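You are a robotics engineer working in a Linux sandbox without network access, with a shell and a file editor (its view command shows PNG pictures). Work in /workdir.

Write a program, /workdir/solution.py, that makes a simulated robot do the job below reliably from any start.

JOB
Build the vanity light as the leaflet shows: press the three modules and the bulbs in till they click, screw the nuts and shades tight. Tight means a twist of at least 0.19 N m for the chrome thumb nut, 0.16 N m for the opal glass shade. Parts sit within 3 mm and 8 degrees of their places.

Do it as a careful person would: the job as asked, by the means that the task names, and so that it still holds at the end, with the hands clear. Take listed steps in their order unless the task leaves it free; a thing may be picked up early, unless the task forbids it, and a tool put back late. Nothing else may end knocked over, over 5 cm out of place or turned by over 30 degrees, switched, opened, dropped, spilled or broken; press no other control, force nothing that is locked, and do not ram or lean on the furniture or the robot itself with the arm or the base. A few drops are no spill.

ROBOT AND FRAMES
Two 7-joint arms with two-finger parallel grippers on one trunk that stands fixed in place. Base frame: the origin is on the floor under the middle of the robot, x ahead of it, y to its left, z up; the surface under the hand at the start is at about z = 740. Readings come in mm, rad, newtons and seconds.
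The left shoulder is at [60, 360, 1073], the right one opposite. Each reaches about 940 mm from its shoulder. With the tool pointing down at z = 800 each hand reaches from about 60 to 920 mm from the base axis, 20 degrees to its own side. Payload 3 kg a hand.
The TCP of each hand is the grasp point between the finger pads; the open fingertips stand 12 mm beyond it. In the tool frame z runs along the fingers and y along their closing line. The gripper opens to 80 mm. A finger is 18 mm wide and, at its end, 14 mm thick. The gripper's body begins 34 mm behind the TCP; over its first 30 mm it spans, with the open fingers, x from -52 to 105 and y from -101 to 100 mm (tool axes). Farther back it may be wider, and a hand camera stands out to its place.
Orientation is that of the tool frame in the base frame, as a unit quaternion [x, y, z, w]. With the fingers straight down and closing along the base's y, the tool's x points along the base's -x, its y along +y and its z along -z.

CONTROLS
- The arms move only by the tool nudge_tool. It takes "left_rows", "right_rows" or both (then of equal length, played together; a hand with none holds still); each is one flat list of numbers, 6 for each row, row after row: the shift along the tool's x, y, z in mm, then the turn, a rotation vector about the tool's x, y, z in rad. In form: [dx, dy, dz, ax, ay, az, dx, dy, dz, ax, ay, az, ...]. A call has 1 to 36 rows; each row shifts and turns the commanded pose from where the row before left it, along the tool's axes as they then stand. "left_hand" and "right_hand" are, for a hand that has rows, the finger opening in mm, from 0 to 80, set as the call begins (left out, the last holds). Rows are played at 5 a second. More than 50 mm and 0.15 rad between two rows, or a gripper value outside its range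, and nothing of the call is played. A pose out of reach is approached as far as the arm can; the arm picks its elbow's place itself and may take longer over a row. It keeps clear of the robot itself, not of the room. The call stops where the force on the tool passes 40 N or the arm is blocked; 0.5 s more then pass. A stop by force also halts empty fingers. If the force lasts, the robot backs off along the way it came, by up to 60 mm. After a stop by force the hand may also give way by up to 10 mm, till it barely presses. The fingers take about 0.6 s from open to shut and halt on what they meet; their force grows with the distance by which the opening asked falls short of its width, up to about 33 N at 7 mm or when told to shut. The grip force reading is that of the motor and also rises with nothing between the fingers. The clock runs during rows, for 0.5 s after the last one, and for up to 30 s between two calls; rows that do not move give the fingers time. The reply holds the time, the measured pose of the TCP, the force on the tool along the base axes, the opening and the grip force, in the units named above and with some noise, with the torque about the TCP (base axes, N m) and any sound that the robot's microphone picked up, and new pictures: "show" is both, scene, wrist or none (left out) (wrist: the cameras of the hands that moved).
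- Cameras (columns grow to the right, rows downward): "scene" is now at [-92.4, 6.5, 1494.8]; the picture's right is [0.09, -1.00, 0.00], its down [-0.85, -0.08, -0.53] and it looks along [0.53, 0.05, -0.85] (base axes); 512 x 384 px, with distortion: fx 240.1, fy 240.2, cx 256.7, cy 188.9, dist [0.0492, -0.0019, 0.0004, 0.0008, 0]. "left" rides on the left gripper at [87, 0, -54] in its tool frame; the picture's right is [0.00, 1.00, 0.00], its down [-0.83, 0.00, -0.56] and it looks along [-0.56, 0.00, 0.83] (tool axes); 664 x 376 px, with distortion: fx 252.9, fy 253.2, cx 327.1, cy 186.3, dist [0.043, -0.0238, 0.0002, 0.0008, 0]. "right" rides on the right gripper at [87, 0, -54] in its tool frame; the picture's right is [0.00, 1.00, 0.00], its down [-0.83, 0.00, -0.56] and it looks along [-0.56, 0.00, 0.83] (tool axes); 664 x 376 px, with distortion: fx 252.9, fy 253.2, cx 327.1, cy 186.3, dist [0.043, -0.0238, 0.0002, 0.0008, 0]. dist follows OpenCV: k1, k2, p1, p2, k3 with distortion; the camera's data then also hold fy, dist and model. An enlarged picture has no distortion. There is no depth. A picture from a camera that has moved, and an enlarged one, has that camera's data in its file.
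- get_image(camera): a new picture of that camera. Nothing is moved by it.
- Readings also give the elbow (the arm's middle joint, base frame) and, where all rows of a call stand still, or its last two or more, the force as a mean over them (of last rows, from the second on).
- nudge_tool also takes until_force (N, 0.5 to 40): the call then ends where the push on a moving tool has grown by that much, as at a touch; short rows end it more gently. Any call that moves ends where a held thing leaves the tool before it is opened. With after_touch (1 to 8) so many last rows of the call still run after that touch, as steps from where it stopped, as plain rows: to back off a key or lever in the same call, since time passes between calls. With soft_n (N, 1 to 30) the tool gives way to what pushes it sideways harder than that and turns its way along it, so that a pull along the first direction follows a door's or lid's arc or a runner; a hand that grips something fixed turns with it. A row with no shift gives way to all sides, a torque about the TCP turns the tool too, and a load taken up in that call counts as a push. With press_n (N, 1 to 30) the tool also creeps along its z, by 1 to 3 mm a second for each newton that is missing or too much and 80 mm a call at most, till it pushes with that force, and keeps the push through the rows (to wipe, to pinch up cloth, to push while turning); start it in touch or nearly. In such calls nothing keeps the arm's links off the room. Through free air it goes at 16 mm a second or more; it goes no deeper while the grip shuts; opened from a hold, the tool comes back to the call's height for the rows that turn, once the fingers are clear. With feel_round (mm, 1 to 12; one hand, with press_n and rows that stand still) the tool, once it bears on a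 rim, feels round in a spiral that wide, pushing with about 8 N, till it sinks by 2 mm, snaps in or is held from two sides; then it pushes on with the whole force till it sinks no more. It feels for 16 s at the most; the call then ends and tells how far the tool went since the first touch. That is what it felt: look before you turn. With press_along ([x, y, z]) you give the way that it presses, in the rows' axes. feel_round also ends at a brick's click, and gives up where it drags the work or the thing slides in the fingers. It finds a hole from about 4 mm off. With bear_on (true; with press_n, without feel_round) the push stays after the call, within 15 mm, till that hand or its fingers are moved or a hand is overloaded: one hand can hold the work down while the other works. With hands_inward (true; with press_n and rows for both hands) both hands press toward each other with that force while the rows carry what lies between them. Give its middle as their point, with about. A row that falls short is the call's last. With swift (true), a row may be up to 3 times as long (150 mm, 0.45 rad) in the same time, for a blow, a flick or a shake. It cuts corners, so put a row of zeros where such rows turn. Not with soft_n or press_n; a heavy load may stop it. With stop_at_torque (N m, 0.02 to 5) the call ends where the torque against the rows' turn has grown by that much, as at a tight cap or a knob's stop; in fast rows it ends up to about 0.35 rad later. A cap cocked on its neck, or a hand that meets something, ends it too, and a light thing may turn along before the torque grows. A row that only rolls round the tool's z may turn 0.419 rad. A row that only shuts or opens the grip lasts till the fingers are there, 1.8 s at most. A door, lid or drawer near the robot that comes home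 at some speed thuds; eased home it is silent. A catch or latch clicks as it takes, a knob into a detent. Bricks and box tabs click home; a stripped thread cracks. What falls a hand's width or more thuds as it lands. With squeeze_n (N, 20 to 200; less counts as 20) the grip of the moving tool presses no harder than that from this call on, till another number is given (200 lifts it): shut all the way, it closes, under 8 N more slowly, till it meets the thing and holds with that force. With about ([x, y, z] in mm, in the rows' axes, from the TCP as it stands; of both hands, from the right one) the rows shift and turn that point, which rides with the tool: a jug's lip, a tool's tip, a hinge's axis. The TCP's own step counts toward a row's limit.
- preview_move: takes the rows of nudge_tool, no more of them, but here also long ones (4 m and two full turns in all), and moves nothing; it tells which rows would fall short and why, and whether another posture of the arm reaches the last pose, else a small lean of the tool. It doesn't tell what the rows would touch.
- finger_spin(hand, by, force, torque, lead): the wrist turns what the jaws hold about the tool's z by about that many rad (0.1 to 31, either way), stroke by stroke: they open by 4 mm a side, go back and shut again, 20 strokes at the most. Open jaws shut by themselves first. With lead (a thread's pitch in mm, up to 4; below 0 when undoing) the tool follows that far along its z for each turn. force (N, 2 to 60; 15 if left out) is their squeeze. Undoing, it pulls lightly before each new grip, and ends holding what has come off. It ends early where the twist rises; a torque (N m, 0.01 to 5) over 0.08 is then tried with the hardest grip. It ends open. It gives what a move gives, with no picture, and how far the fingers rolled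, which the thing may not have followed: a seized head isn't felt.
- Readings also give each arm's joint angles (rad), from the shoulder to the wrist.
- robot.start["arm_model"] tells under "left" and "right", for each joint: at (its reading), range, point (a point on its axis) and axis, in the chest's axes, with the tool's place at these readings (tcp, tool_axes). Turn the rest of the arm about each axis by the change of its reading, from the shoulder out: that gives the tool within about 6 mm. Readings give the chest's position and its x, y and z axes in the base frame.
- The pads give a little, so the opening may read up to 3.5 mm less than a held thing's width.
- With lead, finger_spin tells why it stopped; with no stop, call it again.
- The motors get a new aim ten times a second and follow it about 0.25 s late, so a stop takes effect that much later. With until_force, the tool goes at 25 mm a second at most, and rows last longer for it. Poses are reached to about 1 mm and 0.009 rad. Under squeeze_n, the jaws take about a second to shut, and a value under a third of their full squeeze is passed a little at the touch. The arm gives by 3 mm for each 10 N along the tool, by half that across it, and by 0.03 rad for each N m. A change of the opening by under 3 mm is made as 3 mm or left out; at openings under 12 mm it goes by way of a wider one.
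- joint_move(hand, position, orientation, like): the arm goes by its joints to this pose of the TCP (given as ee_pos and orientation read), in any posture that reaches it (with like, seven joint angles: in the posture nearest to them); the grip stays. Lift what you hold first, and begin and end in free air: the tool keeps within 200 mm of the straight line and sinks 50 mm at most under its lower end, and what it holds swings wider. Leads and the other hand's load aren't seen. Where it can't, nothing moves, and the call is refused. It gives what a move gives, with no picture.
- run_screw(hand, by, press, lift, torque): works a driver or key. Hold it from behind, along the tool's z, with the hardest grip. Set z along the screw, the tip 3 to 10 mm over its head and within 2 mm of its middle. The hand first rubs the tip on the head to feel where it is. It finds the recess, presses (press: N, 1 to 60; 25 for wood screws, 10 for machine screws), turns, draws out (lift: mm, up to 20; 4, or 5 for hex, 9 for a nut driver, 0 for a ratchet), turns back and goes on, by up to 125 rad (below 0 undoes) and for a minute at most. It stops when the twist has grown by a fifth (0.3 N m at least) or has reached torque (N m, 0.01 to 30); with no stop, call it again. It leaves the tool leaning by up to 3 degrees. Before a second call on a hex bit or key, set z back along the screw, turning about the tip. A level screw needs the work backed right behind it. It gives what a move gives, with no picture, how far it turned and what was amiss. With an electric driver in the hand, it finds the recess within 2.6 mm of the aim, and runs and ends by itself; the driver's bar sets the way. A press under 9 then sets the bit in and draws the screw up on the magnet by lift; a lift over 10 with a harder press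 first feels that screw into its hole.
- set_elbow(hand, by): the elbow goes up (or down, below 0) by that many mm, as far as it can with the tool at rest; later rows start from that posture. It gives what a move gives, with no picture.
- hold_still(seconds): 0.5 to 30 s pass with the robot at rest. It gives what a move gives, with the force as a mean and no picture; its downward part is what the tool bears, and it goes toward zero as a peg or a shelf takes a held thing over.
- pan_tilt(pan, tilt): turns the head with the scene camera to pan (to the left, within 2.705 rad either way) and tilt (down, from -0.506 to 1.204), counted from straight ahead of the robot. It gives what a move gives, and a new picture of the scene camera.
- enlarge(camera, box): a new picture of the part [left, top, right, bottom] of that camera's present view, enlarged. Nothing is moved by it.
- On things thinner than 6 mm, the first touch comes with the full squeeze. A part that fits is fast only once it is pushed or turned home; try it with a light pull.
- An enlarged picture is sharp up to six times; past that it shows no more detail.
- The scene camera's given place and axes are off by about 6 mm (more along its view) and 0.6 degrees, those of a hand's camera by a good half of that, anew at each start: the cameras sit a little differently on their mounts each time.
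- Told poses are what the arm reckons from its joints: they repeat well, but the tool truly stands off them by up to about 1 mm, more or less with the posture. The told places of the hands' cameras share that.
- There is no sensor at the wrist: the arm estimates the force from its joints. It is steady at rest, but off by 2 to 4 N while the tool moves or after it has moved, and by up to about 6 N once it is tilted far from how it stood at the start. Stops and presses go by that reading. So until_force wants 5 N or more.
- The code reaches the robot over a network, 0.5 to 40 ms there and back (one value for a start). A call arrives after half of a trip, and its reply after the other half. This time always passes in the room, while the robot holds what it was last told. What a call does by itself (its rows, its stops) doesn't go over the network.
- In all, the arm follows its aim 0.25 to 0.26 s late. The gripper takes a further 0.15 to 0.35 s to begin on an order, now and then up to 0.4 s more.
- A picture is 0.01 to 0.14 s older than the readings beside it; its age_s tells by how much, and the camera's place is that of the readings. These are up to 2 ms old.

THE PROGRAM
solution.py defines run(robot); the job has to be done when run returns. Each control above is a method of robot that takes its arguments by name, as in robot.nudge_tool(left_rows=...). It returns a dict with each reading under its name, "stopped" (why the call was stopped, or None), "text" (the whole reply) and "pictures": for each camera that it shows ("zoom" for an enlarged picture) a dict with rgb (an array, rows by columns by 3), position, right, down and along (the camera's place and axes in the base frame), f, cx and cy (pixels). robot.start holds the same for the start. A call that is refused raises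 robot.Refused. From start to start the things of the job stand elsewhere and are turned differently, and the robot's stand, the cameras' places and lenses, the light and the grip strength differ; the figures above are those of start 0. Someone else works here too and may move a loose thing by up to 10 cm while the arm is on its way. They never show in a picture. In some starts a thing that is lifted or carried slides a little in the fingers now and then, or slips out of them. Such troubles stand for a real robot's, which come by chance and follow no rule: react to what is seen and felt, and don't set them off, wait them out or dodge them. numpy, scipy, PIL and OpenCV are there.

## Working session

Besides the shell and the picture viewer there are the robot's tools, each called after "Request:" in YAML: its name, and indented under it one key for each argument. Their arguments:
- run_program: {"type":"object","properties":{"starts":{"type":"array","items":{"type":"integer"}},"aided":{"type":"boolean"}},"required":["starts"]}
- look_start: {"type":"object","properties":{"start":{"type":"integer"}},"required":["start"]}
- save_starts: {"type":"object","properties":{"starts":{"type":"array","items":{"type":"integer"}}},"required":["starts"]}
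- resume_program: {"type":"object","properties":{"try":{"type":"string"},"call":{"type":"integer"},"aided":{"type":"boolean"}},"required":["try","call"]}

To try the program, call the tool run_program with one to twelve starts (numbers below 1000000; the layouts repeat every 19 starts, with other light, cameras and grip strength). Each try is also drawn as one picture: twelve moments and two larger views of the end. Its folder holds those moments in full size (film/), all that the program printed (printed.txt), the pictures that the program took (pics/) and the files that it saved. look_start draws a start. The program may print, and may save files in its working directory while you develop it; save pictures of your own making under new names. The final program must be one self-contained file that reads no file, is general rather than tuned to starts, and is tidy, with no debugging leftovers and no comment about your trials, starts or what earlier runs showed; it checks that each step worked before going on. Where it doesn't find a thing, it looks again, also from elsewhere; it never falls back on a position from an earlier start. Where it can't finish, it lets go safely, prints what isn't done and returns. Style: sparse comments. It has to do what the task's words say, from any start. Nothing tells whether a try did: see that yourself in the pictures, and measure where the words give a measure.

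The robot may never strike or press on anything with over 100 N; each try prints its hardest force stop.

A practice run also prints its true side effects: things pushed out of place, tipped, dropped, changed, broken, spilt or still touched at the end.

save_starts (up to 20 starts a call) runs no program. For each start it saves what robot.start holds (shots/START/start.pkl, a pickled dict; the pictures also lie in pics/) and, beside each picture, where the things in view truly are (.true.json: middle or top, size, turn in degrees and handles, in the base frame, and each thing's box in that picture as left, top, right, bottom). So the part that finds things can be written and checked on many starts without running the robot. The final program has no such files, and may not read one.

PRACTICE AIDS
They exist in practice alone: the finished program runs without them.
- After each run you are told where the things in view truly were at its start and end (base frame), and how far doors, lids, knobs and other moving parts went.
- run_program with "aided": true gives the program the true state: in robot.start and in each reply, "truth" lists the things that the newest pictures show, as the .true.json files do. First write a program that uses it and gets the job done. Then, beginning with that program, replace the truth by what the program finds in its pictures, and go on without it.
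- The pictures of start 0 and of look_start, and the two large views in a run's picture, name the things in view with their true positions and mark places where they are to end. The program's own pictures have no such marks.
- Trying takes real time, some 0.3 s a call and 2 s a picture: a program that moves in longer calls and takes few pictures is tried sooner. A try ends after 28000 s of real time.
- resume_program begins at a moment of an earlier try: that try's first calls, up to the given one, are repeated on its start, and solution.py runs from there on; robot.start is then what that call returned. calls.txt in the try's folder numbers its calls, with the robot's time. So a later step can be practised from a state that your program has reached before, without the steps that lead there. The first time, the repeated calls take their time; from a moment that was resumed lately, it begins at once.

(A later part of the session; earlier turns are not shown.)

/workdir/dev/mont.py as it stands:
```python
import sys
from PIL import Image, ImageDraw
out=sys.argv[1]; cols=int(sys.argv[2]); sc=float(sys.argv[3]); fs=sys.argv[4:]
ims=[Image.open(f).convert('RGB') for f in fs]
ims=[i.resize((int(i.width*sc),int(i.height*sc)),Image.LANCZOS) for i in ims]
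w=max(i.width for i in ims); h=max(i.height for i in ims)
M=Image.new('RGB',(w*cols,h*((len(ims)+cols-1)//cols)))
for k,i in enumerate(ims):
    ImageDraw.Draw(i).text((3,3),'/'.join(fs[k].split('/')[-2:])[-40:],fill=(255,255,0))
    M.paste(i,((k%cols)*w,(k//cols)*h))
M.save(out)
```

View /tmp/a.png

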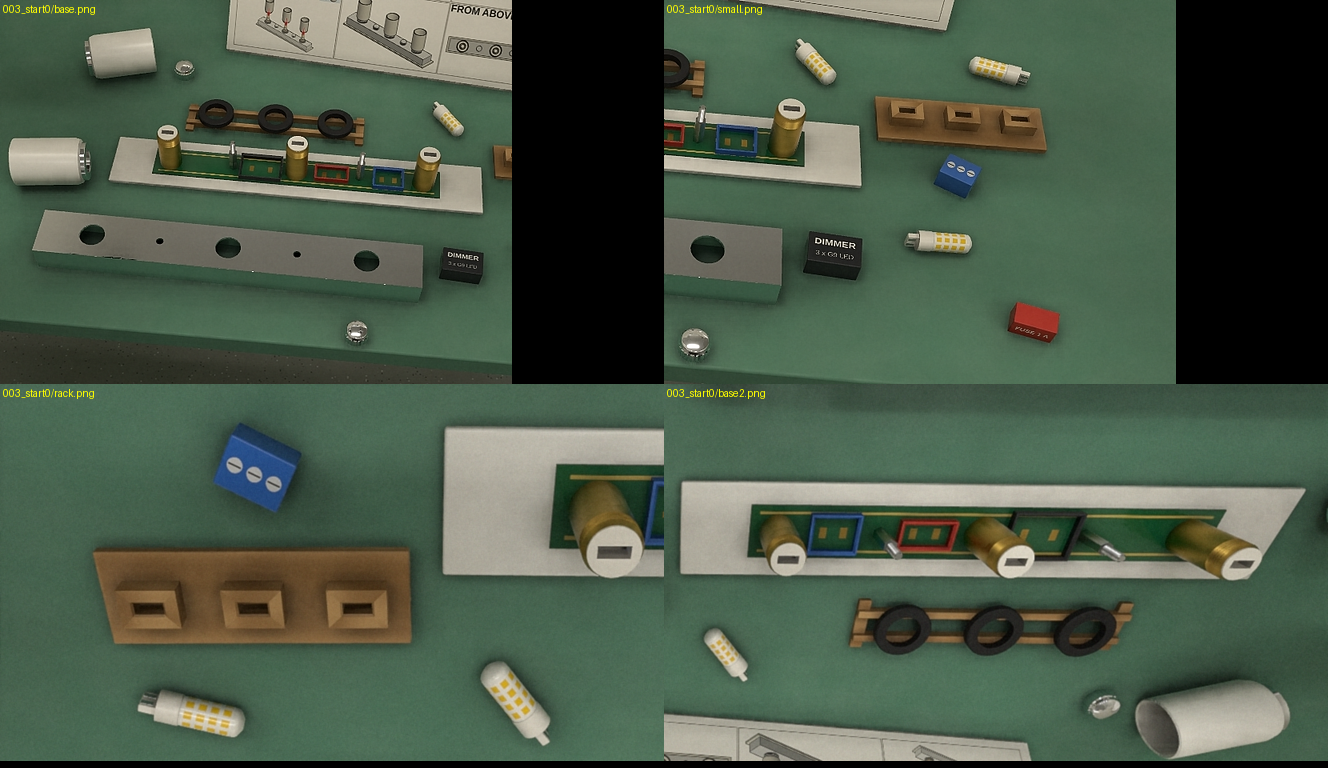

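View /tmp/b.png

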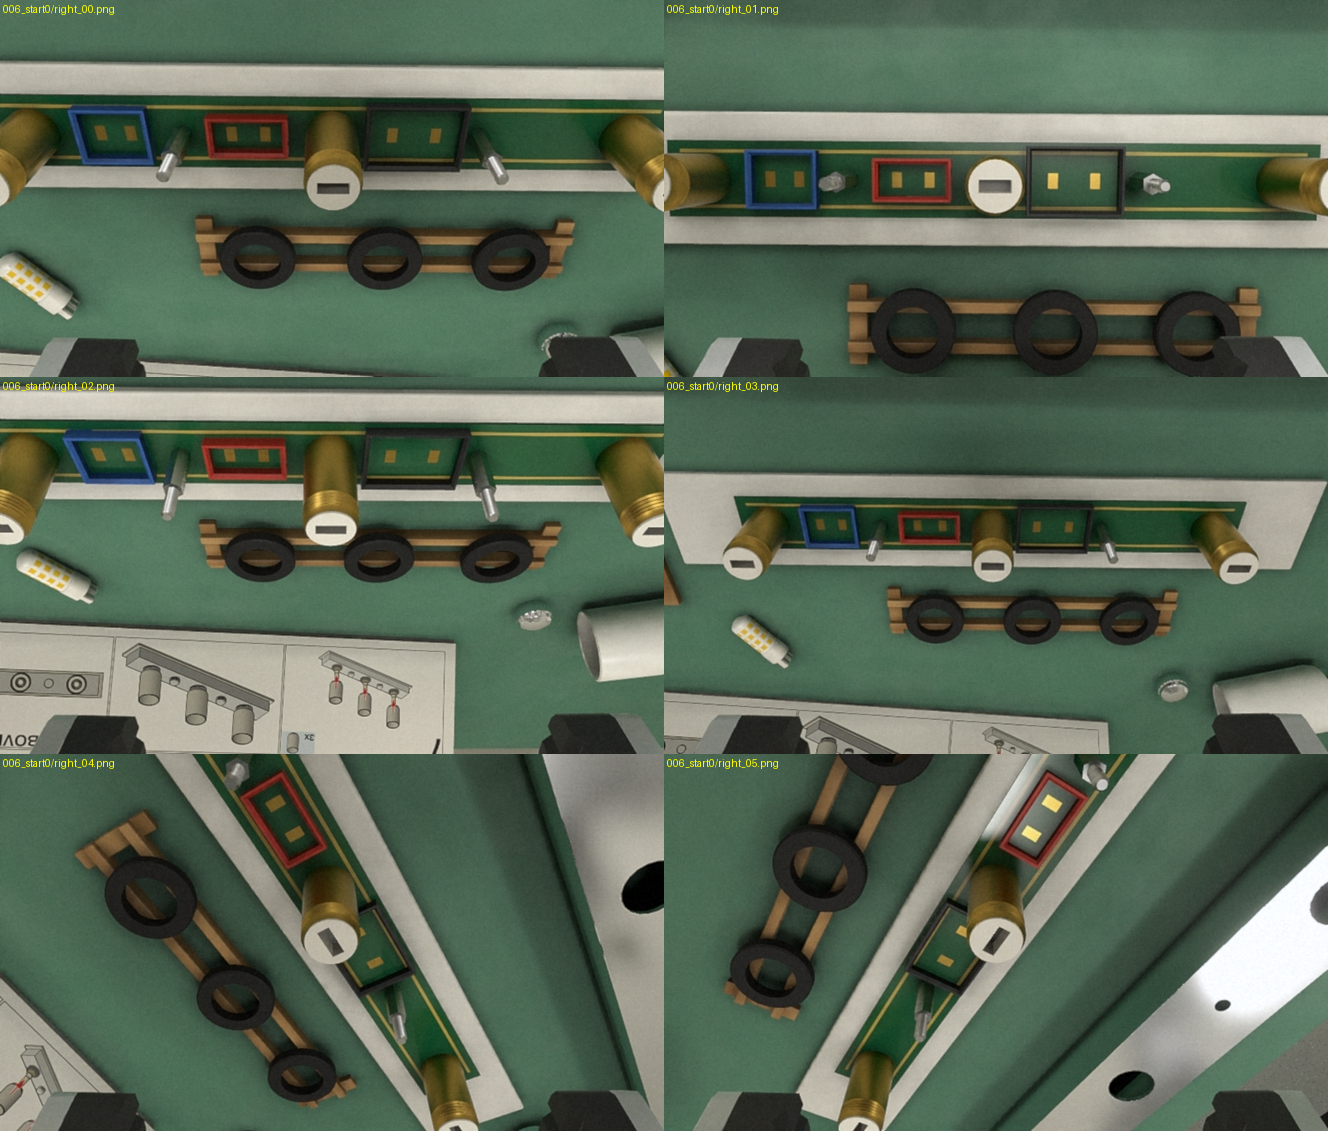

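```bash
cd /workdir/dev; python3 mont.py /tmp/a.png 3 0.66 ../runs/008_start0/bulb_held.png ../runs/011_start0/b_held.png ../runs/011_start0/b_over.png ../runs/011_start0/b_after.png ../runs/011_start0/ring_held.png ../runs/011_start0/s_top.png ../runs/012_start0/s_over.png ../runs/009_start0/cover_held.png ../runs/009_start0/cover_after.png ../runs/009_start0/fuse_pre.png ../runs/009_start0/fuse_after.png ../runs/010_start0/nut_held.png; python3 - <<'E'
import pickle,numpy as np
for f in ['../runs/011_start0/b_held.pkl','../runs/011_start0/b_over.pkl','../runs/006_start0/right_00.pkl']:
    q=pickle.load(open(f,'rb')); p,R=q['pose']
    print({k:(np.round(v,3) if k not in('rgb','pose','model') else None) for k,v in q.items()}, R.T@(q['position']-p), R.T@q['along'])
s=pickle.load(open('../shots/3/start.pkl','rb')); print(s.keys()); print(s['arm_model']); print({k:v for k,v in s['pictures']['left'].items() if k!='rgb'})
E
cat ../runs/012_start0/printed.txt | tail -5 | cut -c1-600
```

```text
{'position': array([562.2, 111.7, 952.8]), 'right': array([ 1.   , -0.01 ,  0.006]), 'down': array([-0.011, -0.825,  0.564]), 'along': array([-0.001, -0.565, -0.825]), 'f': np.float64(787.2), 'cx': np.float64(333.3), 'cy': np.float64(-53.6), 'age_s': np.float64(0.05), 'rgb': None, 'pose': None} [ 86.02675907  -0.10692873 -52.72110859] [-5.63435013e-01  2.82476211e-04  8.26196239e-01]
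{'position': array([562.2, 110.3, 905.8]), 'right': array([ 1.   , -0.012,  0.002]), 'down': array([-0.011, -0.828,  0.561]), 'along': array([-0.005, -0.561, -0.828]), 'f': np.float64(907.4), 'cx': np.float64(328.4), 'cy': np.float64(32.7), 'age_s': np.float64(0.037), 'rgb': None, 'pose': None} [ 85.65910104   0.33163168 -52.85790792] [-0.5630615   0.00125792  0.82631052]
{'position': array([435.8,  25.1, 978.9]), 'right': array([ 0.002,  1.   , -0.   ]), 'down': array([ 0.826, -0.002,  0.563]), 'along': array([ 0.563, -0.002, -0.826]), 'f': np.float64(509.9), 'cx': np.float64(322.8), 'cy': np.float64(192.9), 'age_s': np.float64(0.048), 'rgb': None, 'pose': None, 'gap': np.float64(80.0), 'q': array([ 0.429,  0.353,  0.276,  2.009, -0.131,  0.798,  0.782])} [ 86.9   0.  -53.5] [-0.5629 -0.0017  0.8265]
dict_keys(['stopped', 'text', 't', 'left_ee_pos', 'left_orientation', 'left_force', 'left_ft_torque', 'left_finger_gap', 'left_grip_force', 'left_joint angles', 'left_elbow', 'right_ee_pos', 'right_orientation', 'right_force', 'right_ft_torque', 'right_finger_gap', 'right_grip_force', 'right_joint angles', 'right_elbow', 'chest position', 'chest axes', 'head pan, tilt', 'pictures', 'arm_model'])
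{'left': {'at': [0.08988, 0.12357, 0.01676, 2.1204, -0.00332, 0.89605, 0.11083], 'range': [[-2.86234, 2.86234], [-1.72788, 1.72788], [-2.86234, 2.86234], [0.10472, 3.03687], [-2.86234, 2.86234], [-0.57596, 3.12414], [-3.64774, 2.07694]], 'point': [[60.0, 360.0, 0.0], [60.0, 360.0, 0.0], [98.8, 356.5, 313.6], [180.2, 347.8, 303.4], [529.8, 310.0, 128.5], [529.8, 310.0, 128.5], [617.5, 300.5, 21.7]], 'axis': [[0.0, 0.0, -1.0], [0.0898, 0.996, 0.0], [-0.1227, 0.0111, -0.9924], [0.1064, 0.9943, -0.0021], [-0.7773, 0.0845, 0.6234], [0.1085, 0.9941, 0.0005], [-0.0017, -0.0004, 1.0]], 'slides': [False, False, False, False, False, False, False], 'tcp': [617.7, 300.5, -78.3], 'tool_axes': [[-1.0, -0.0022, -0.0017], [-0.0022, 1.0, 0.0004], [0.0017, 0.0004, -1.0]]}, 'right': {'at': [0.22096, 0.03246, 0.08412, 2.24729, -0.00436, 0.86289, 0.30788], 'range': [[-2.86234, 2.86234], [-1.72788, 1.72788], [-2.86234, 2.86234], [0.10472, 3.03687], [-2.86234, 2.86234], [-0.57596, 3.12414], [-3.64774, 2.07694]], 'point': [[60.0, -360.0, 0.0], [60.0, -360.0, 0.0], [70.0, -357.7, 315.8], [148.7, -333.0, 313.2], [477.8, -228.8, 125.8], [477.8, -228.8, 125.8], [561.5, -202.2, 18.7]], 'axis': [[0.0, 0.0, 1.0], [-0.2192, 0.9757, 0.0], [0.0317, 0.0071, 0.9995], [-0.3004, 0.9538, 0.0027], [0.7235, 0.2298, -0.651], [-0.3032, 0.9529, -0.0006], [-0.0007, -0.0009, -1.0]], 'slides': [False, False, False, False, False, False, False], 'tcp': [561.5, -202.3, -81.3], 'tool_axes': [[-1.0, -0.0001, 0.0007], [-0.0001, 1.0, -0.0009], [-0.0007, -0.0009, -1.0]]}}
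{'position': array([ 530.7,  301.3, 1047.2]), 'right': array([-2.e-04,  1.e+00,  1.e-03]), 'down': array([ 8.257e-01, -5.000e-04,  5.641e-01]), 'along': array([ 0.5641,  0.0009, -0.8257]), 'f': 252.9, 'cx': 327.1, 'cy': 186.3, 'fy': 253.2, 'dist': array([ 0.043 , -0.0238,  0.0002,  0.0008,  0.    ]), 'model': 'radial', 'age_s': 0.015}
l go t 621.0 [559.6  27.2 961.1] e [-1.  -0.2  0.7] [-1.  3.  0.] F [-0.2, 0.6, -0.9] T [-0.17, -0.16, -0.15] gap 67.0 0.1  
l go t 623.7 [508.9 153.5 980. ] e [  58.9 -146.5  -20. ] [  -13.    -9. -1335.] F [-1.4, 0.4, -0.5] T [-0.12, -0.23, -0.05] gap 67.0 0.0  {'left hand out of reach, approached as far as the arm can': 'row 9 (row 9: joint 7 at its end (1 is at the shoulder); short by 11.0 mm and 0.087 rad)'}
r go t 626.2 [559.5 -49.5 880.1] e [ 0.71 -0.15  0.1 ] [-2.  0. -4.] F [0.8, 1.1, 0.4] T [-0.21, 0.08, -0.02] gap 39.7 0.1  
r go t 627.5 [559.4 -49.8 834.2] e [ 0.61 -0.45 44.2 ] [-4.  0.  6.] F [0.6, 0.4, 1.0] T [-0.19, 0.1, 0.01] gap 39.7 0.1 stopped in row 4 (right hand): the force on the tool passed its limit  
  truth [('chrome thumb nut', [556.0, -47.0, 784.0], 155.0, 0)]
```

View /tmp/a.png

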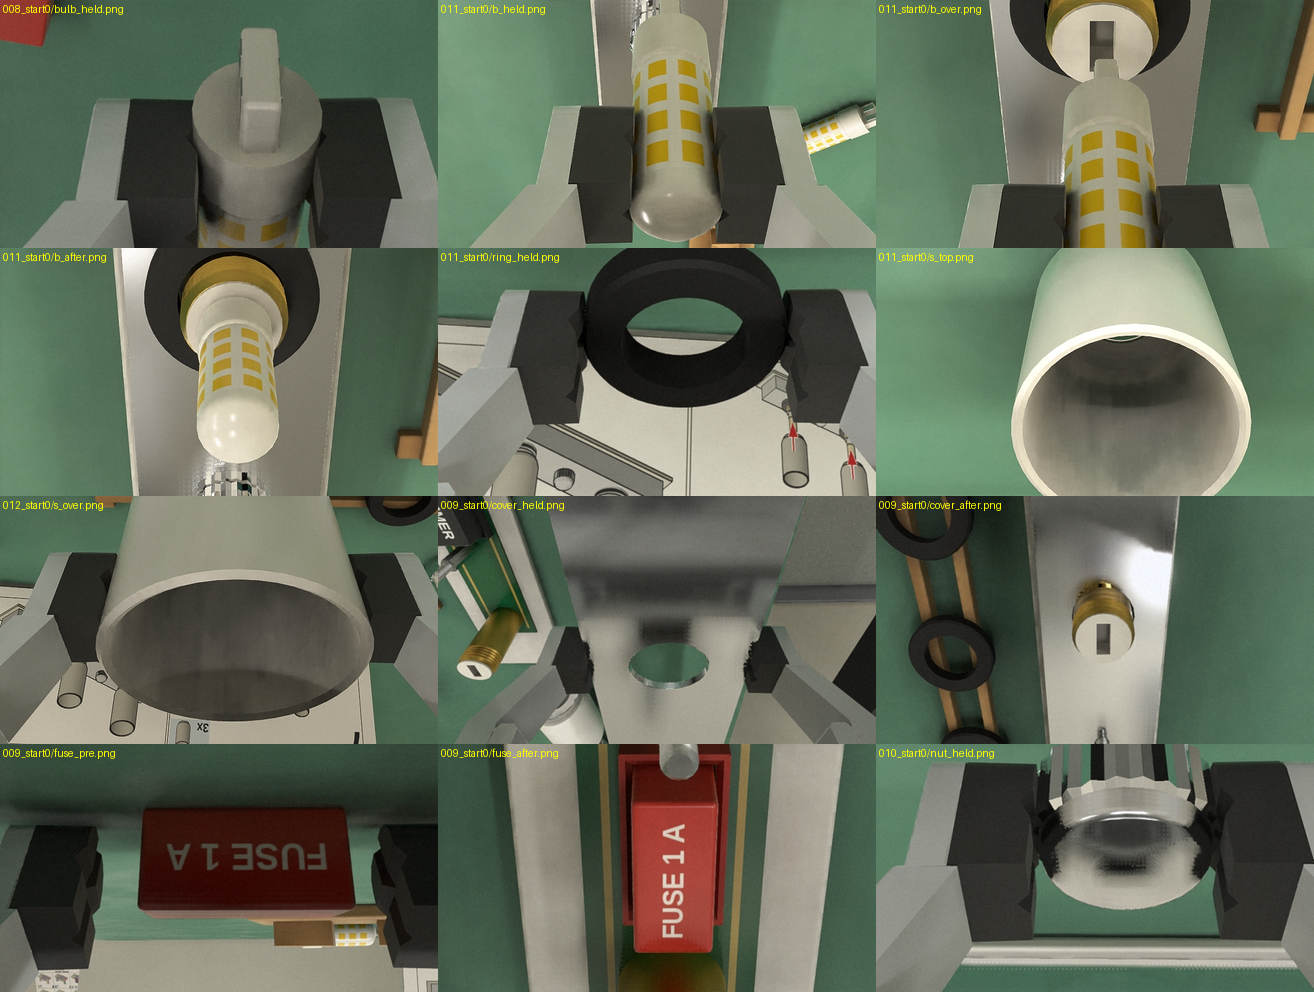

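```bash
cd /workdir/dev; cat > lib2.py <<'E'
import numpy as np, cv2, math, pickle
from scipy.spatial.transform import Rotation as Rot
np.set_printoptions(precision=2,suppress=True,linewidth=150)
rad=math.radians
def rv(v): return Rot.from_rotvec(v).as_matrix()
def logr(R): return Rot.from_matrix(R).as_rotvec()
def frame(yaw,tilt=0.): return rv([0,0,rad(yaw)])@np.diag([-1.,1,-1])@rv([0,-rad(tilt),0])
CAM=np.array([87,0,-54.])
class Arm:
    def __init__(s,robot,h):
        s.r=robot; s.h=h; s.last=dict(robot.start); s.sync(); s.yaw=0.; s.tilt=0.
    def pose(s): return np.array(s.last[s.h+"_ee_pos"],float), Rot.from_quat(s.last[s.h+"_orientation"]).as_matrix()
    def sync(s): s.p,s.R=s.pose()
    def go(s,p,yaw,tilt=0.,**kw):
        p=np.array(p,float)
        n=max(2,math.ceil(np.linalg.norm(p-s.p)/44),math.ceil(rad(math.hypot(yaw-s.yaw,tilt-s.tilt))/0.13))
        rows=[]; q,Q=s.p,s.R
        for t in np.linspace(0,1,n+1)[1:]:
            a=s.p+t*(p-s.p); A=frame(s.yaw+t*(yaw-s.yaw),s.tilt+t*(tilt-s.tilt))
            rows.append(np.r_[Q.T@(a-q),logr(Q.T@A)]); q,Q=a,A
        rows.append(np.zeros(6))
        while rows:
            r=s.r.nudge_tool(**{s.h+"_rows":[float(x) for r in rows[:36] for x in r]},**kw); rows=rows[36:]
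            if r["stopped"]: break
        s.last.update(r); s.sync(); s.yaw,s.tilt=yaw,tilt
        if np.linalg.norm(s.p-p)>4 or r["stopped"]: print(s.h,"MISS",p,yaw,tilt,s.p,r["stopped"],[v for k,v in r.items() if "reach" in k])
    def zoom(s,P,z):
        d=s.R.T@(np.array(P)-s.p)-CAM
        k=d@[-.563,0,.8266]; u=327+253*d[1]/k; v=186+253*(d@[-.8266,0,-.563])/k
        w,h=332/z,188/z
        u=np.clip(u,w,664-w); v=np.clip(v,h,376-h)
        r=s.r.enlarge(camera=s.h,box=[float(x) for x in (u-w,v-h,u+w,v+h)]); q=dict(r["pictures"]["zoom"])
        q["pose"]=s.pose(); q["hand"]=s.h; q["truth"]=r.get("truth"); q["keys"]=list(r); q["q"]=s.last[s.h+"_joint angles"]
        return q
E
cat > c1.py <<'E'
def run(robot):
    A={h:Arm(robot,h) for h in ("left","right")}; D={"arm_model":robot.start["arm_model"]}
    T={}
    def note(q):
        for t in (q["truth"]["things"] if isinstance(q["truth"],dict) else q["truth"]): T[t["name"],tuple(t["centre"])]=t
        return q
    note(robot.start)
    def station(a,x,y):
        R=frame(0,-20); a.go(np.array([x,y,1130])-R@CAM,0,-20)
        return note(a.zoom([x+30,y,740],1.49))
    L,Rr=A["left"],A["right"]
    D["survey"]=[station(L,640,310),station(L,370,310)]
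    L.go([300,520,1050],0)
    D["survey"]+=[station(Rr,370,-340),station(Rr,640,-340),station(Rr,640,0),station(Rr,370,0)]
    things=list(T.values()); D["things"]=things
    b=[t for t in things if "base" in t["name"]][0]; B=np.r_[b["centre"][:2],797.]
    D["cal"]={}; D["close"]=[]
    for h,sg in (("right",-1),("left",1)):
        a=A[h]; D["cal"][h]=[]
        for yaw,tilt,dist,z in ((0,0,200,1.15),(0,-25,150,1.0),(-sg*100,0,170,1.5),(sg*70,0,170,1.5),(0,15,130,1.0)):
            R=frame(yaw,tilt); d=R@[-math.sin(rad(25)),0,math.cos(rad(25))]
            a.go(B-d*dist-R@CAM,yaw,tilt); D["cal"][h].append(a.zoom(B,z))
        a.go([a.p[0],a.p[1],900],0)
        mine=[t for t in things if (t["centre"][1]>-20)==(h=="left") and "base" not in t["name"]]
        while mine:
            t=min(mine,key=lambda t:np.linalg.norm(np.array(t["centre"])-a.p)); mine.remove(t); P=np.array(t["centre"],float)
            if "cover" in t["name"]:
                a.go([P[0],P[1],950],0); q=a.zoom(P,1.1)
            else:
                a.go([min(P[0],770),P[1],890],0); q=a.zoom(P,1.9)
            q["thing"]=t; D["close"].append(q)
            if "bulb" in t["name"]:
                q=a.zoom(P,5.5); q["thing"]=t; q["fine"]=1; D["close"].append(q)
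        a.go([300,sg*520,1050],0)
    print(a.last["t"],q["keys"])
    pickle.dump(D,open("data.pkl","wb"))
E
cat lib2.py c1.py > ../solution.py
```

```text
(no output)
```

Request:
run_program:
  starts: [20,21,22,23]
  aided: true

```text
start 20: the program ran to its end; ended at 74 s after 70 calls; force stops 0; side effects: none; picture: runs/013_start20/film.png
truly, at the start (base frame, mm): lamp base middle [508.0, -33.0, 768.0], turned -91.0 degrees; chrome cover middle [371.0, -100.0, 755.0], turned -86.0 degrees; black seal ring middle [632.0, 48.0, 753.0], turned -88.0 degrees; black seal ring middle [634.0, -26.0, 753.0], turned -88.0 degrees; black seal ring middle [637.0, -100.0, 753.0], turned -88.0 degrees; black dimmer module middle [712.0, -383.0, 750.0], turned -91.0 degrees; red fuse carrier middle [622.0, -403.0, 748.0], turned 118.0 degrees; blue terminal block middle [470.0, -288.0, 749.0], turned -52.0 degrees; chrome thumb nut middle [349.0, -529.0, 748.0], turned 56.0 degrees; chrome thumb nut middle [447.0, 246.0, 748.0], turned 70.0 degrees; capsule bulb middle [600.0, -305.0, 751.0], turned -34.0 degrees; capsule bulb middle [513.0, -521.0, 748.0], turned -114.0 degrees; capsule bulb middle [440.0, -134.0, 748.0], turned -41.0 degrees; opal glass shade middle [404.0, 345.0, 767.0], turned 53.0 degrees; opal glass shade middle [616.0, 163.0, 767.0], turned -64.0 degrees; opal glass shade middle [612.0, 293.0, 767.0], turned 163.0 degrees
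truly, at the end (base frame, mm): lamp base middle [508.0, -33.0, 768.0], turned -91.0 degrees; chrome cover middle [371.0, -100.0, 755.0], turned -86.0 degrees; black seal ring middle [632.0, 48.0, 753.0], turned -88.0 degrees; black seal ring middle [634.0, -26.0, 753.0], turned -88.0 degrees; black seal ring middle [637.0, -100.0, 753.0], turned -88.0 degrees; black dimmer module middle [712.0, -383.0, 750.0], turned -91.0 degrees; red fuse carrier middle [622.0, -403.0, 748.0], turned 118.0 degrees; blue terminal block middle [470.0, -288.0, 749.0], turned -52.0 degrees; chrome thumb nut middle [349.0, -529.0, 748.0], turned 56.0 degrees; chrome thumb nut middle [447.0, 246.0, 748.0], turned 70.0 degrees; capsule bulb middle [600.0, -305.0, 751.0], turned -34.0 degrees; capsule bulb middle [513.0, -521.0, 748.0], turned -114.0 degrees; capsule bulb middle [440.0, -134.0, 748.0], turned -41.0 degrees; opal glass shade middle [404.0, 345.0, 767.0], turned 53.0 degrees; opal glass shade middle [616.0, 163.0, 767.0], turned -64.0 degrees; opal glass shade middle [612.0, 293.0, 767.0], turned 163.0 degrees
right MISS [ 703.28    0.   1049.5 ] 0 -20 [ 701.3  -53.3 1048.2] None ['row 7 (row 7: the arm is stretched; short by 12.0 mm and 0.0 rad)']
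74.5 ['stopped', 'text', '1.92 times; it has an f, cx and cy of its own', 'truth', 'pictures']

start 21: the program crashed; ended at 19 s after 18 calls; force stops 0; side effects: none; picture: runs/013_start21/film.png
truly, at the start (base frame, mm): lamp base middle [656.0, 48.0, 768.0], turned -95.0 degrees; chrome cover middle [534.0, 77.0, 755.0], turned -95.0 degrees; black seal ring middle [760.0, 122.0, 753.0], turned -86.0 degrees; black seal ring middle [765.0, 48.0, 753.0], turned -86.0 degrees; black seal ring middle [770.0, -26.0, 753.0], turned -86.0 degrees; black dimmer module middle [523.0, -197.0, 750.0], turned -179.0 degrees; red fuse carrier middle [496.0, -361.0, 748.0], turned -51.0 degrees; blue terminal block middle [817.0, -277.0, 749.0], turned -111.0 degrees; chrome thumb nut middle [793.0, -168.0, 748.0], turned 68.0 degrees; chrome thumb nut middle [590.0, 355.0, 748.0], turned 157.0 degrees; capsule bulb middle [439.0, -125.0, 748.0], turned -107.0 degrees; capsule bulb middle [588.0, -251.0, 748.0], turned -96.0 degrees; capsule bulb middle [444.0, -180.0, 748.0], turned 54.0 degrees; opal glass shade middle [688.0, 354.0, 767.0], turned -12.0 degrees; opal glass shade middle [507.0, 380.0, 767.0], turned 153.0 degrees; opal glass shade middle [845.0, 381.0, 767.0], turned -19.0 degrees
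truly, at the end (base frame, mm): lamp base middle [656.0, 48.0, 768.0], turned -95.0 degrees; chrome cover middle [534.0, 77.0, 755.0], turned -95.0 degrees; black seal ring middle [760.0, 122.0, 753.0], turned -86.0 degrees; black seal ring middle [765.0, 48.0, 753.0], turned -86.0 degrees; black seal ring middle [770.0, -26.0, 753.0], turned -86.0 degrees; red fuse carrier middle [496.0, -361.0, 748.0], turned -51.0 degrees; blue terminal block middle [817.0, -277.0, 749.0], turned -111.0 degrees; chrome thumb nut middle [793.0, -168.0, 748.0], turned 68.0 degrees; chrome thumb nut middle [590.0, 355.0, 748.0], turned 157.0 degrees; capsule bulb middle [439.0, -125.0, 748.0], turned -107.0 degrees; capsule bulb middle [444.0, -180.0, 748.0], turned 54.0 degrees; opal glass shade middle [688.0, 354.0, 767.0], turned -12.0 degrees; opal glass shade middle [507.0, 380.0, 767.0], turned 153.0 degrees; opal glass shade middle [845.0, 381.0, 767.0], turned -19.0 degrees; oak seal rest middle [765.0, 48.0, 744.0], turned -86.0 degrees; leaflet middle [942.0, 24.0, 873.0], turned -93.0 degrees
right MISS [ 703.28    0.   1049.5 ] 0 -20 [ 701.8  -54.  1049.9] None ['row 7 (row 7: the arm is stretched; short by 11.0 mm and 0.0 rad)']
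right MISS [712.03  48.   861.29] 0 -25 [693.9  47.6 882.9] None ['row 3 (row 3: the arm is stretched; short by 7.0 mm and 0.035 rad)']
Traceback (most recent call last):
  File "solution.py", line 56, in run
    a.go(B-d*dist-R@CAM,yaw,tilt); D["cal"][h].append(a.zoom(B,z))
    ~~~~^^^^^^^^^^^^^^^^^^^^^^^^^
  File "solution.py", line 23, in go
    r=s.r.nudge_tool(**{s.h+"_rows":[float(x) for r in rows[:36] for x in r]},**kw); rows=rows[36:]
Refused: row 1 steps farther than a row can; nothing moved

start 22: the program ran to its end; ended at 80 s after 70 calls; force stops 0; side effects: none; picture: runs/013_start22/film.png
truly, at the start (base frame, mm): lamp base middle [543.0, 9.0, 768.0], turned -95.0 degrees; chrome cover middle [402.0, -12.0, 755.0], turned -89.0 degrees; black seal ring middle [667.0, 99.0, 753.0], turned -99.0 degrees; black seal ring middle [656.0, 26.0, 753.0], turned -99.0 degrees; black seal ring middle [644.0, -47.0, 753.0], turned -99.0 degrees; black dimmer module middle [673.0, -440.0, 750.0], turned 110.0 degrees; red fuse carrier middle [394.0, -425.0, 748.0], turned 124.0 degrees; blue terminal block middle [517.0, -409.0, 749.0], turned -91.0 degrees; chrome thumb nut middle [672.0, -311.0, 748.0], turned 158.0 degrees; chrome thumb nut middle [685.0, 335.0, 748.0], turned -175.0 degrees; capsule bulb middle [664.0, -223.0, 748.0], turned 14.0 degrees; capsule bulb middle [629.0, -149.0, 748.0], turned -70.0 degrees; capsule bulb middle [515.0, -264.0, 748.0], turned -164.0 degrees; opal glass shade middle [619.0, 433.0, 767.0], turned -169.0 degrees; opal glass shade middle [567.0, 318.0, 767.0], turned 0.0 degrees; opal glass shade middle [772.0, 274.0, 767.0], turned 78.0 degrees
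truly, at the end (base frame, mm): lamp base middle [543.0, 9.0, 768.0], turned -95.0 degrees; chrome cover middle [402.0, -12.0, 755.0], turned -89.0 degrees; black seal ring middle [667.0, 99.0, 753.0], turned -99.0 degrees; black seal ring middle [656.0, 26.0, 753.0], turned -99.0 degrees; black seal ring middle [644.0, -47.0, 753.0], turned -99.0 degrees; black dimmer module middle [673.0, -440.0, 750.0], turned 110.0 degrees; red fuse carrier middle [394.0, -425.0, 748.0], turned 124.0 degrees; blue terminal block middle [517.0, -409.0, 749.0], turned -91.0 degrees; chrome thumb nut middle [672.0, -311.0, 748.0], turned 158.0 degrees; chrome thumb nut middle [685.0, 335.0, 748.0], turned -175.0 degrees; capsule bulb middle [664.0, -223.0, 748.0], turned 14.0 degrees; capsule bulb middle [629.0, -149.0, 748.0], turned -70.0 degrees; capsule bulb middle [515.0, -264.0, 748.0], turned -164.0 degrees; opal glass shade middle [619.0, 433.0, 767.0], turned -169.0 degrees; opal glass shade middle [567.0, 318.0, 767.0], turned 0.0 degrees; opal glass shade middle [772.0, 274.0, 767.0], turned 78.0 degrees
right MISS [ 703.28    0.   1049.5 ] 0 -20 [ 703.1  -60.1 1050. ] None ['row 7 (row 7: the arm is stretched; short by 18.0 mm and 0.0 rad)']
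80.0 ['stopped', 'text', '1.09 times; it has an f, cx and cy of its own', 'truth', 'pictures']

start 23: the program ran to its end; ended at 79 s after 70 calls; force stops 0; side effects: none; picture: runs/013_start23/film.png
truly, at the start (base frame, mm): lamp base middle [551.0, -102.0, 768.0], turned -92.0 degrees; chrome cover middle [411.0, -63.0, 755.0], turned 77.0 degrees; black seal ring middle [682.0, -24.0, 753.0], turned -103.0 degrees; black seal ring middle [666.0, -97.0, 753.0], turned -103.0 degrees; black seal ring middle [650.0, -169.0, 753.0], turned -103.0 degrees; black dimmer module middle [676.0, -398.0, 750.0], turned -119.0 degrees; red fuse carrier middle [463.0, -543.0, 748.0], turned 64.0 degrees; blue terminal block middle [394.0, -515.0, 749.0], turned 66.0 degrees; chrome thumb nut middle [410.0, -326.0, 748.0], turned -61.0 degrees; chrome thumb nut middle [669.0, 86.0, 748.0], turned 121.0 degrees; capsule bulb middle [607.0, -582.0, 748.0], turned -106.0 degrees; capsule bulb middle [648.0, -308.0, 748.0], turned -122.0 degrees; capsule bulb middle [416.0, -398.0, 748.0], turned 89.0 degrees; opal glass shade middle [811.0, 143.0, 767.0], turned -50.0 degrees; opal glass shade middle [726.0, 294.0, 767.0], turned 134.0 degrees; opal glass shade middle [495.0, 262.0, 767.0], turned 106.0 degrees
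truly, at the end (base frame, mm): lamp base middle [551.0, -102.0, 768.0], turned -92.0 degrees; chrome cover middle [411.0, -63.0, 755.0], turned 77.0 degrees; black seal ring middle [682.0, -24.0, 753.0], turned -103.0 degrees; black seal ring middle [666.0, -97.0, 753.0], turned -103.0 degrees; black seal ring middle [650.0, -169.0, 753.0], turned -103.0 degrees; black dimmer module middle [676.0, -398.0, 750.0], turned -119.0 degrees; red fuse carrier middle [463.0, -543.0, 748.0], turned 64.0 degrees; blue terminal block middle [394.0, -515.0, 749.0], turned 66.0 degrees; chrome thumb nut middle [410.0, -326.0, 748.0], turned -61.0 degrees; chrome thumb nut middle [669.0, 86.0, 748.0], turned 121.0 degrees; capsule bulb middle [607.0, -582.0, 748.0], turned -106.0 degrees; capsule bulb middle [648.0, -308.0, 748.0], turned -122.0 degrees; capsule bulb middle [416.0, -398.0, 748.0], turned 89.0 degrees; opal glass shade middle [811.0, 143.0, 767.0], turned -50.0 degrees; opal glass shade middle [726.0, 294.0, 767.0], turned 134.0 degrees; opal glass shade middle [495.0, 262.0, 767.0], turned 106.0 degrees
right MISS [ 703.28    0.   1049.5 ] 0 -20 [ 701.4  -54.  1048.9] None ['row 7 (row 7: the arm is stretched; short by 11.0 mm and 0.0 rad)']
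78.7 ['stopped', 'text', '1.92 times; it has an f, cx and cy of its own', 'truth', 'pictures']
```

```bash
ls /workdir/runs
```

```text
002_start1
003_start0
004_start0
005_start0
006_start0
007_start0
008_start0
009_start0
010_start0
011_start0
012_start0
013_start20
013_start21
013_start22
013_start23
```

```bash
cd /workdir/dev; ls -l --time-style=full-iso ../runs/013_*/data.pkl ../runs/013_*/film.png ../runs/013_*/solution.py | awk '{print $5,$7,$9}'; cat > show.py <<'E'
import numpy as np, cv2
def sheet(ims,cols,path,scale=1.0):
    h=max(i.shape[0] for i in ims); w=max(i.shape[1] for i in ims)
    rows=-(-len(ims)//cols); S=np.zeros((rows*h,cols*w,3),np.uint8)
    for k,i in enumerate(ims):
        if i.ndim==2: i=np.dstack([i]*3)
        S[k//cols*h:k//cols*h+i.shape[0],k%cols*w:k%cols*w+i.shape[1]]=np.clip(i,0,255)
    if scale!=1: S=cv2.resize(S,None,fx=scale,fy=scale,interpolation=cv2.INTER_AREA)
    cv2.imwrite(path,S[:,:,::-1])
E
python3 - <<'E'
import pickle
from show import *
D=pickle.load(open('../runs/013_start20/data.pkl','rb'))
sheet([q['rgb'] for q in D['survey']],2,'/tmp/a.png')
ims=[]
for s in (20,22,23):
    D=pickle.load(open(f'../runs/013_start{s}/data.pkl','rb'))
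    ims+=[q['rgb'] for q in D['close'] if 'fine' in q]
sheet(ims,3,'/tmp/b.png',0.66)
E
```

```text
25639302 19:49:11.078043778 ../runs/013_start20/data.pkl
1258139 00:00:00.000000000 ../runs/013_start20/film.png
3772 19:47:43.617123821 ../runs/013_start20/solution.py
957472 00:00:00.000000000 ../runs/013_start21/film.png
3772 19:47:43.894221759 ../runs/013_start21/solution.py
25639296 19:49:13.966043900 ../runs/013_start22/data.pkl
1238446 00:00:00.000000000 ../runs/013_start22/film.png
3772 19:47:43.406040080 ../runs/013_start22/solution.py
25639305 19:49:12.378043833 ../runs/013_start23/data.pkl
1269099 00:00:00.000000000 ../runs/013_start23/film.png
3772 19:47:44.014390215 ../runs/013_start23/solution.py
```

View /tmp/a.png

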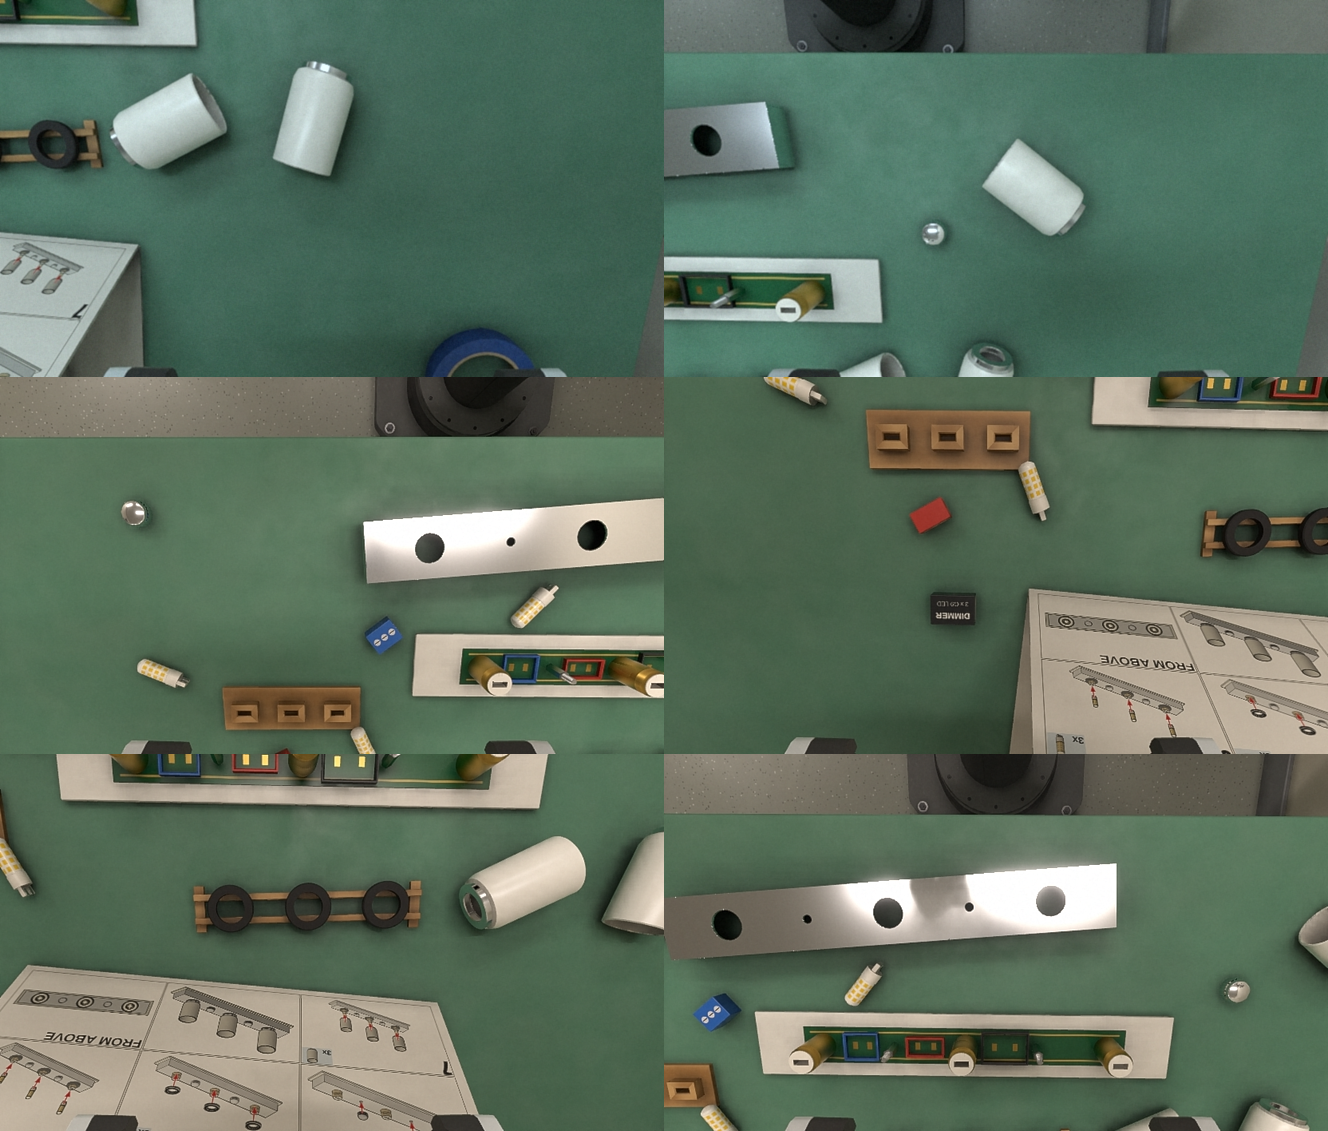

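View /tmp/b.png

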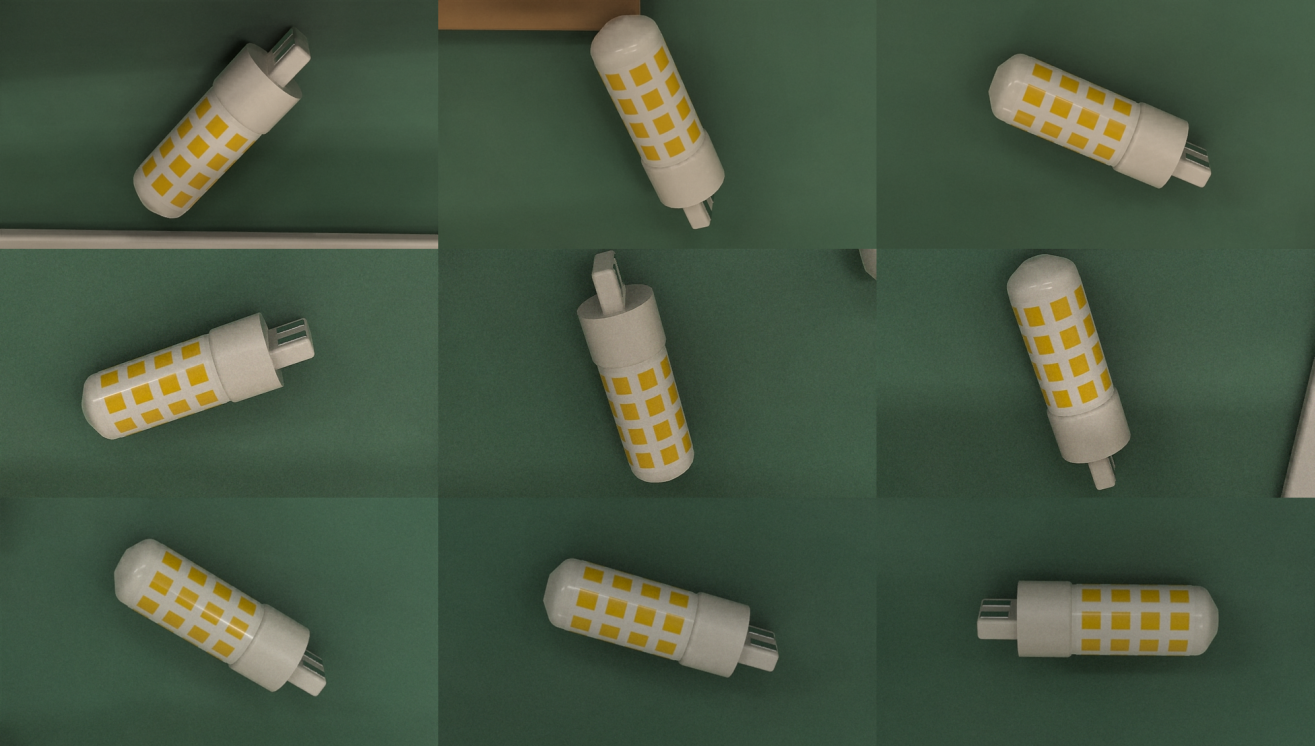

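```bash
cd /workdir/dev; python3 - <<'E'
s=open('c1.py').read()
s=s.replace('''R=frame(0,-20); a.go(np.array([x,y,1130])-R@CAM,0,-20)
        return note(a.zoom([x+30,y,740],1.49))''','''R=frame(0,-10); a.go(np.array([x,y,1140])-R@CAM,0,-10)
        return note(a.zoom([x+100,y,740],1.4))''')
s=s.replace("station(L,640,310),station(L,370,310)","station(L,590,320),station(L,310,320)")
s=s.replace("station(Rr,370,-340),station(Rr,640,-340),station(Rr,640,0),station(Rr,370,0)","station(Rr,310,-370),station(Rr,590,-370),station(Rr,590,-10),station(Rr,310,-10)")
a=s.index("        for yaw,tilt,dist,z in"); b=s.index("        a.go([a.p[0],a.p[1],900],0)")
s=s[:a]+'''        for yaw,z,zoom in ((0,930,1.3),(0,835,1.3),(-sg*90,875,1.5),(-sg*170,835,1.3),(-sg*170,930,1.3)):
            a.go([B[0],B[1],z],yaw); D["cal"][h].append(a.zoom(B,zoom))
'''+s[b:]
s=s.replace('''            if "bulb" in''','''            if "fuse" in t["name"]:
                for k in (0,1):
                    yaw=(t["yaw"]+90+180*k+100)%360-100
                    a.go([P[0],P[1],840],yaw); q=a.zoom(P,4); q["thing"]=t; q["side"]=k; D["close"].append(q)
                a.go([P[0],P[1],890],0)
            if "bulb" in''').replace('print(a.last["t"],q["keys"])','')
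open('c1.py','w').write(s)
E
cat lib2.py c1.py > ../solution.py
```

```text
(no output)
```

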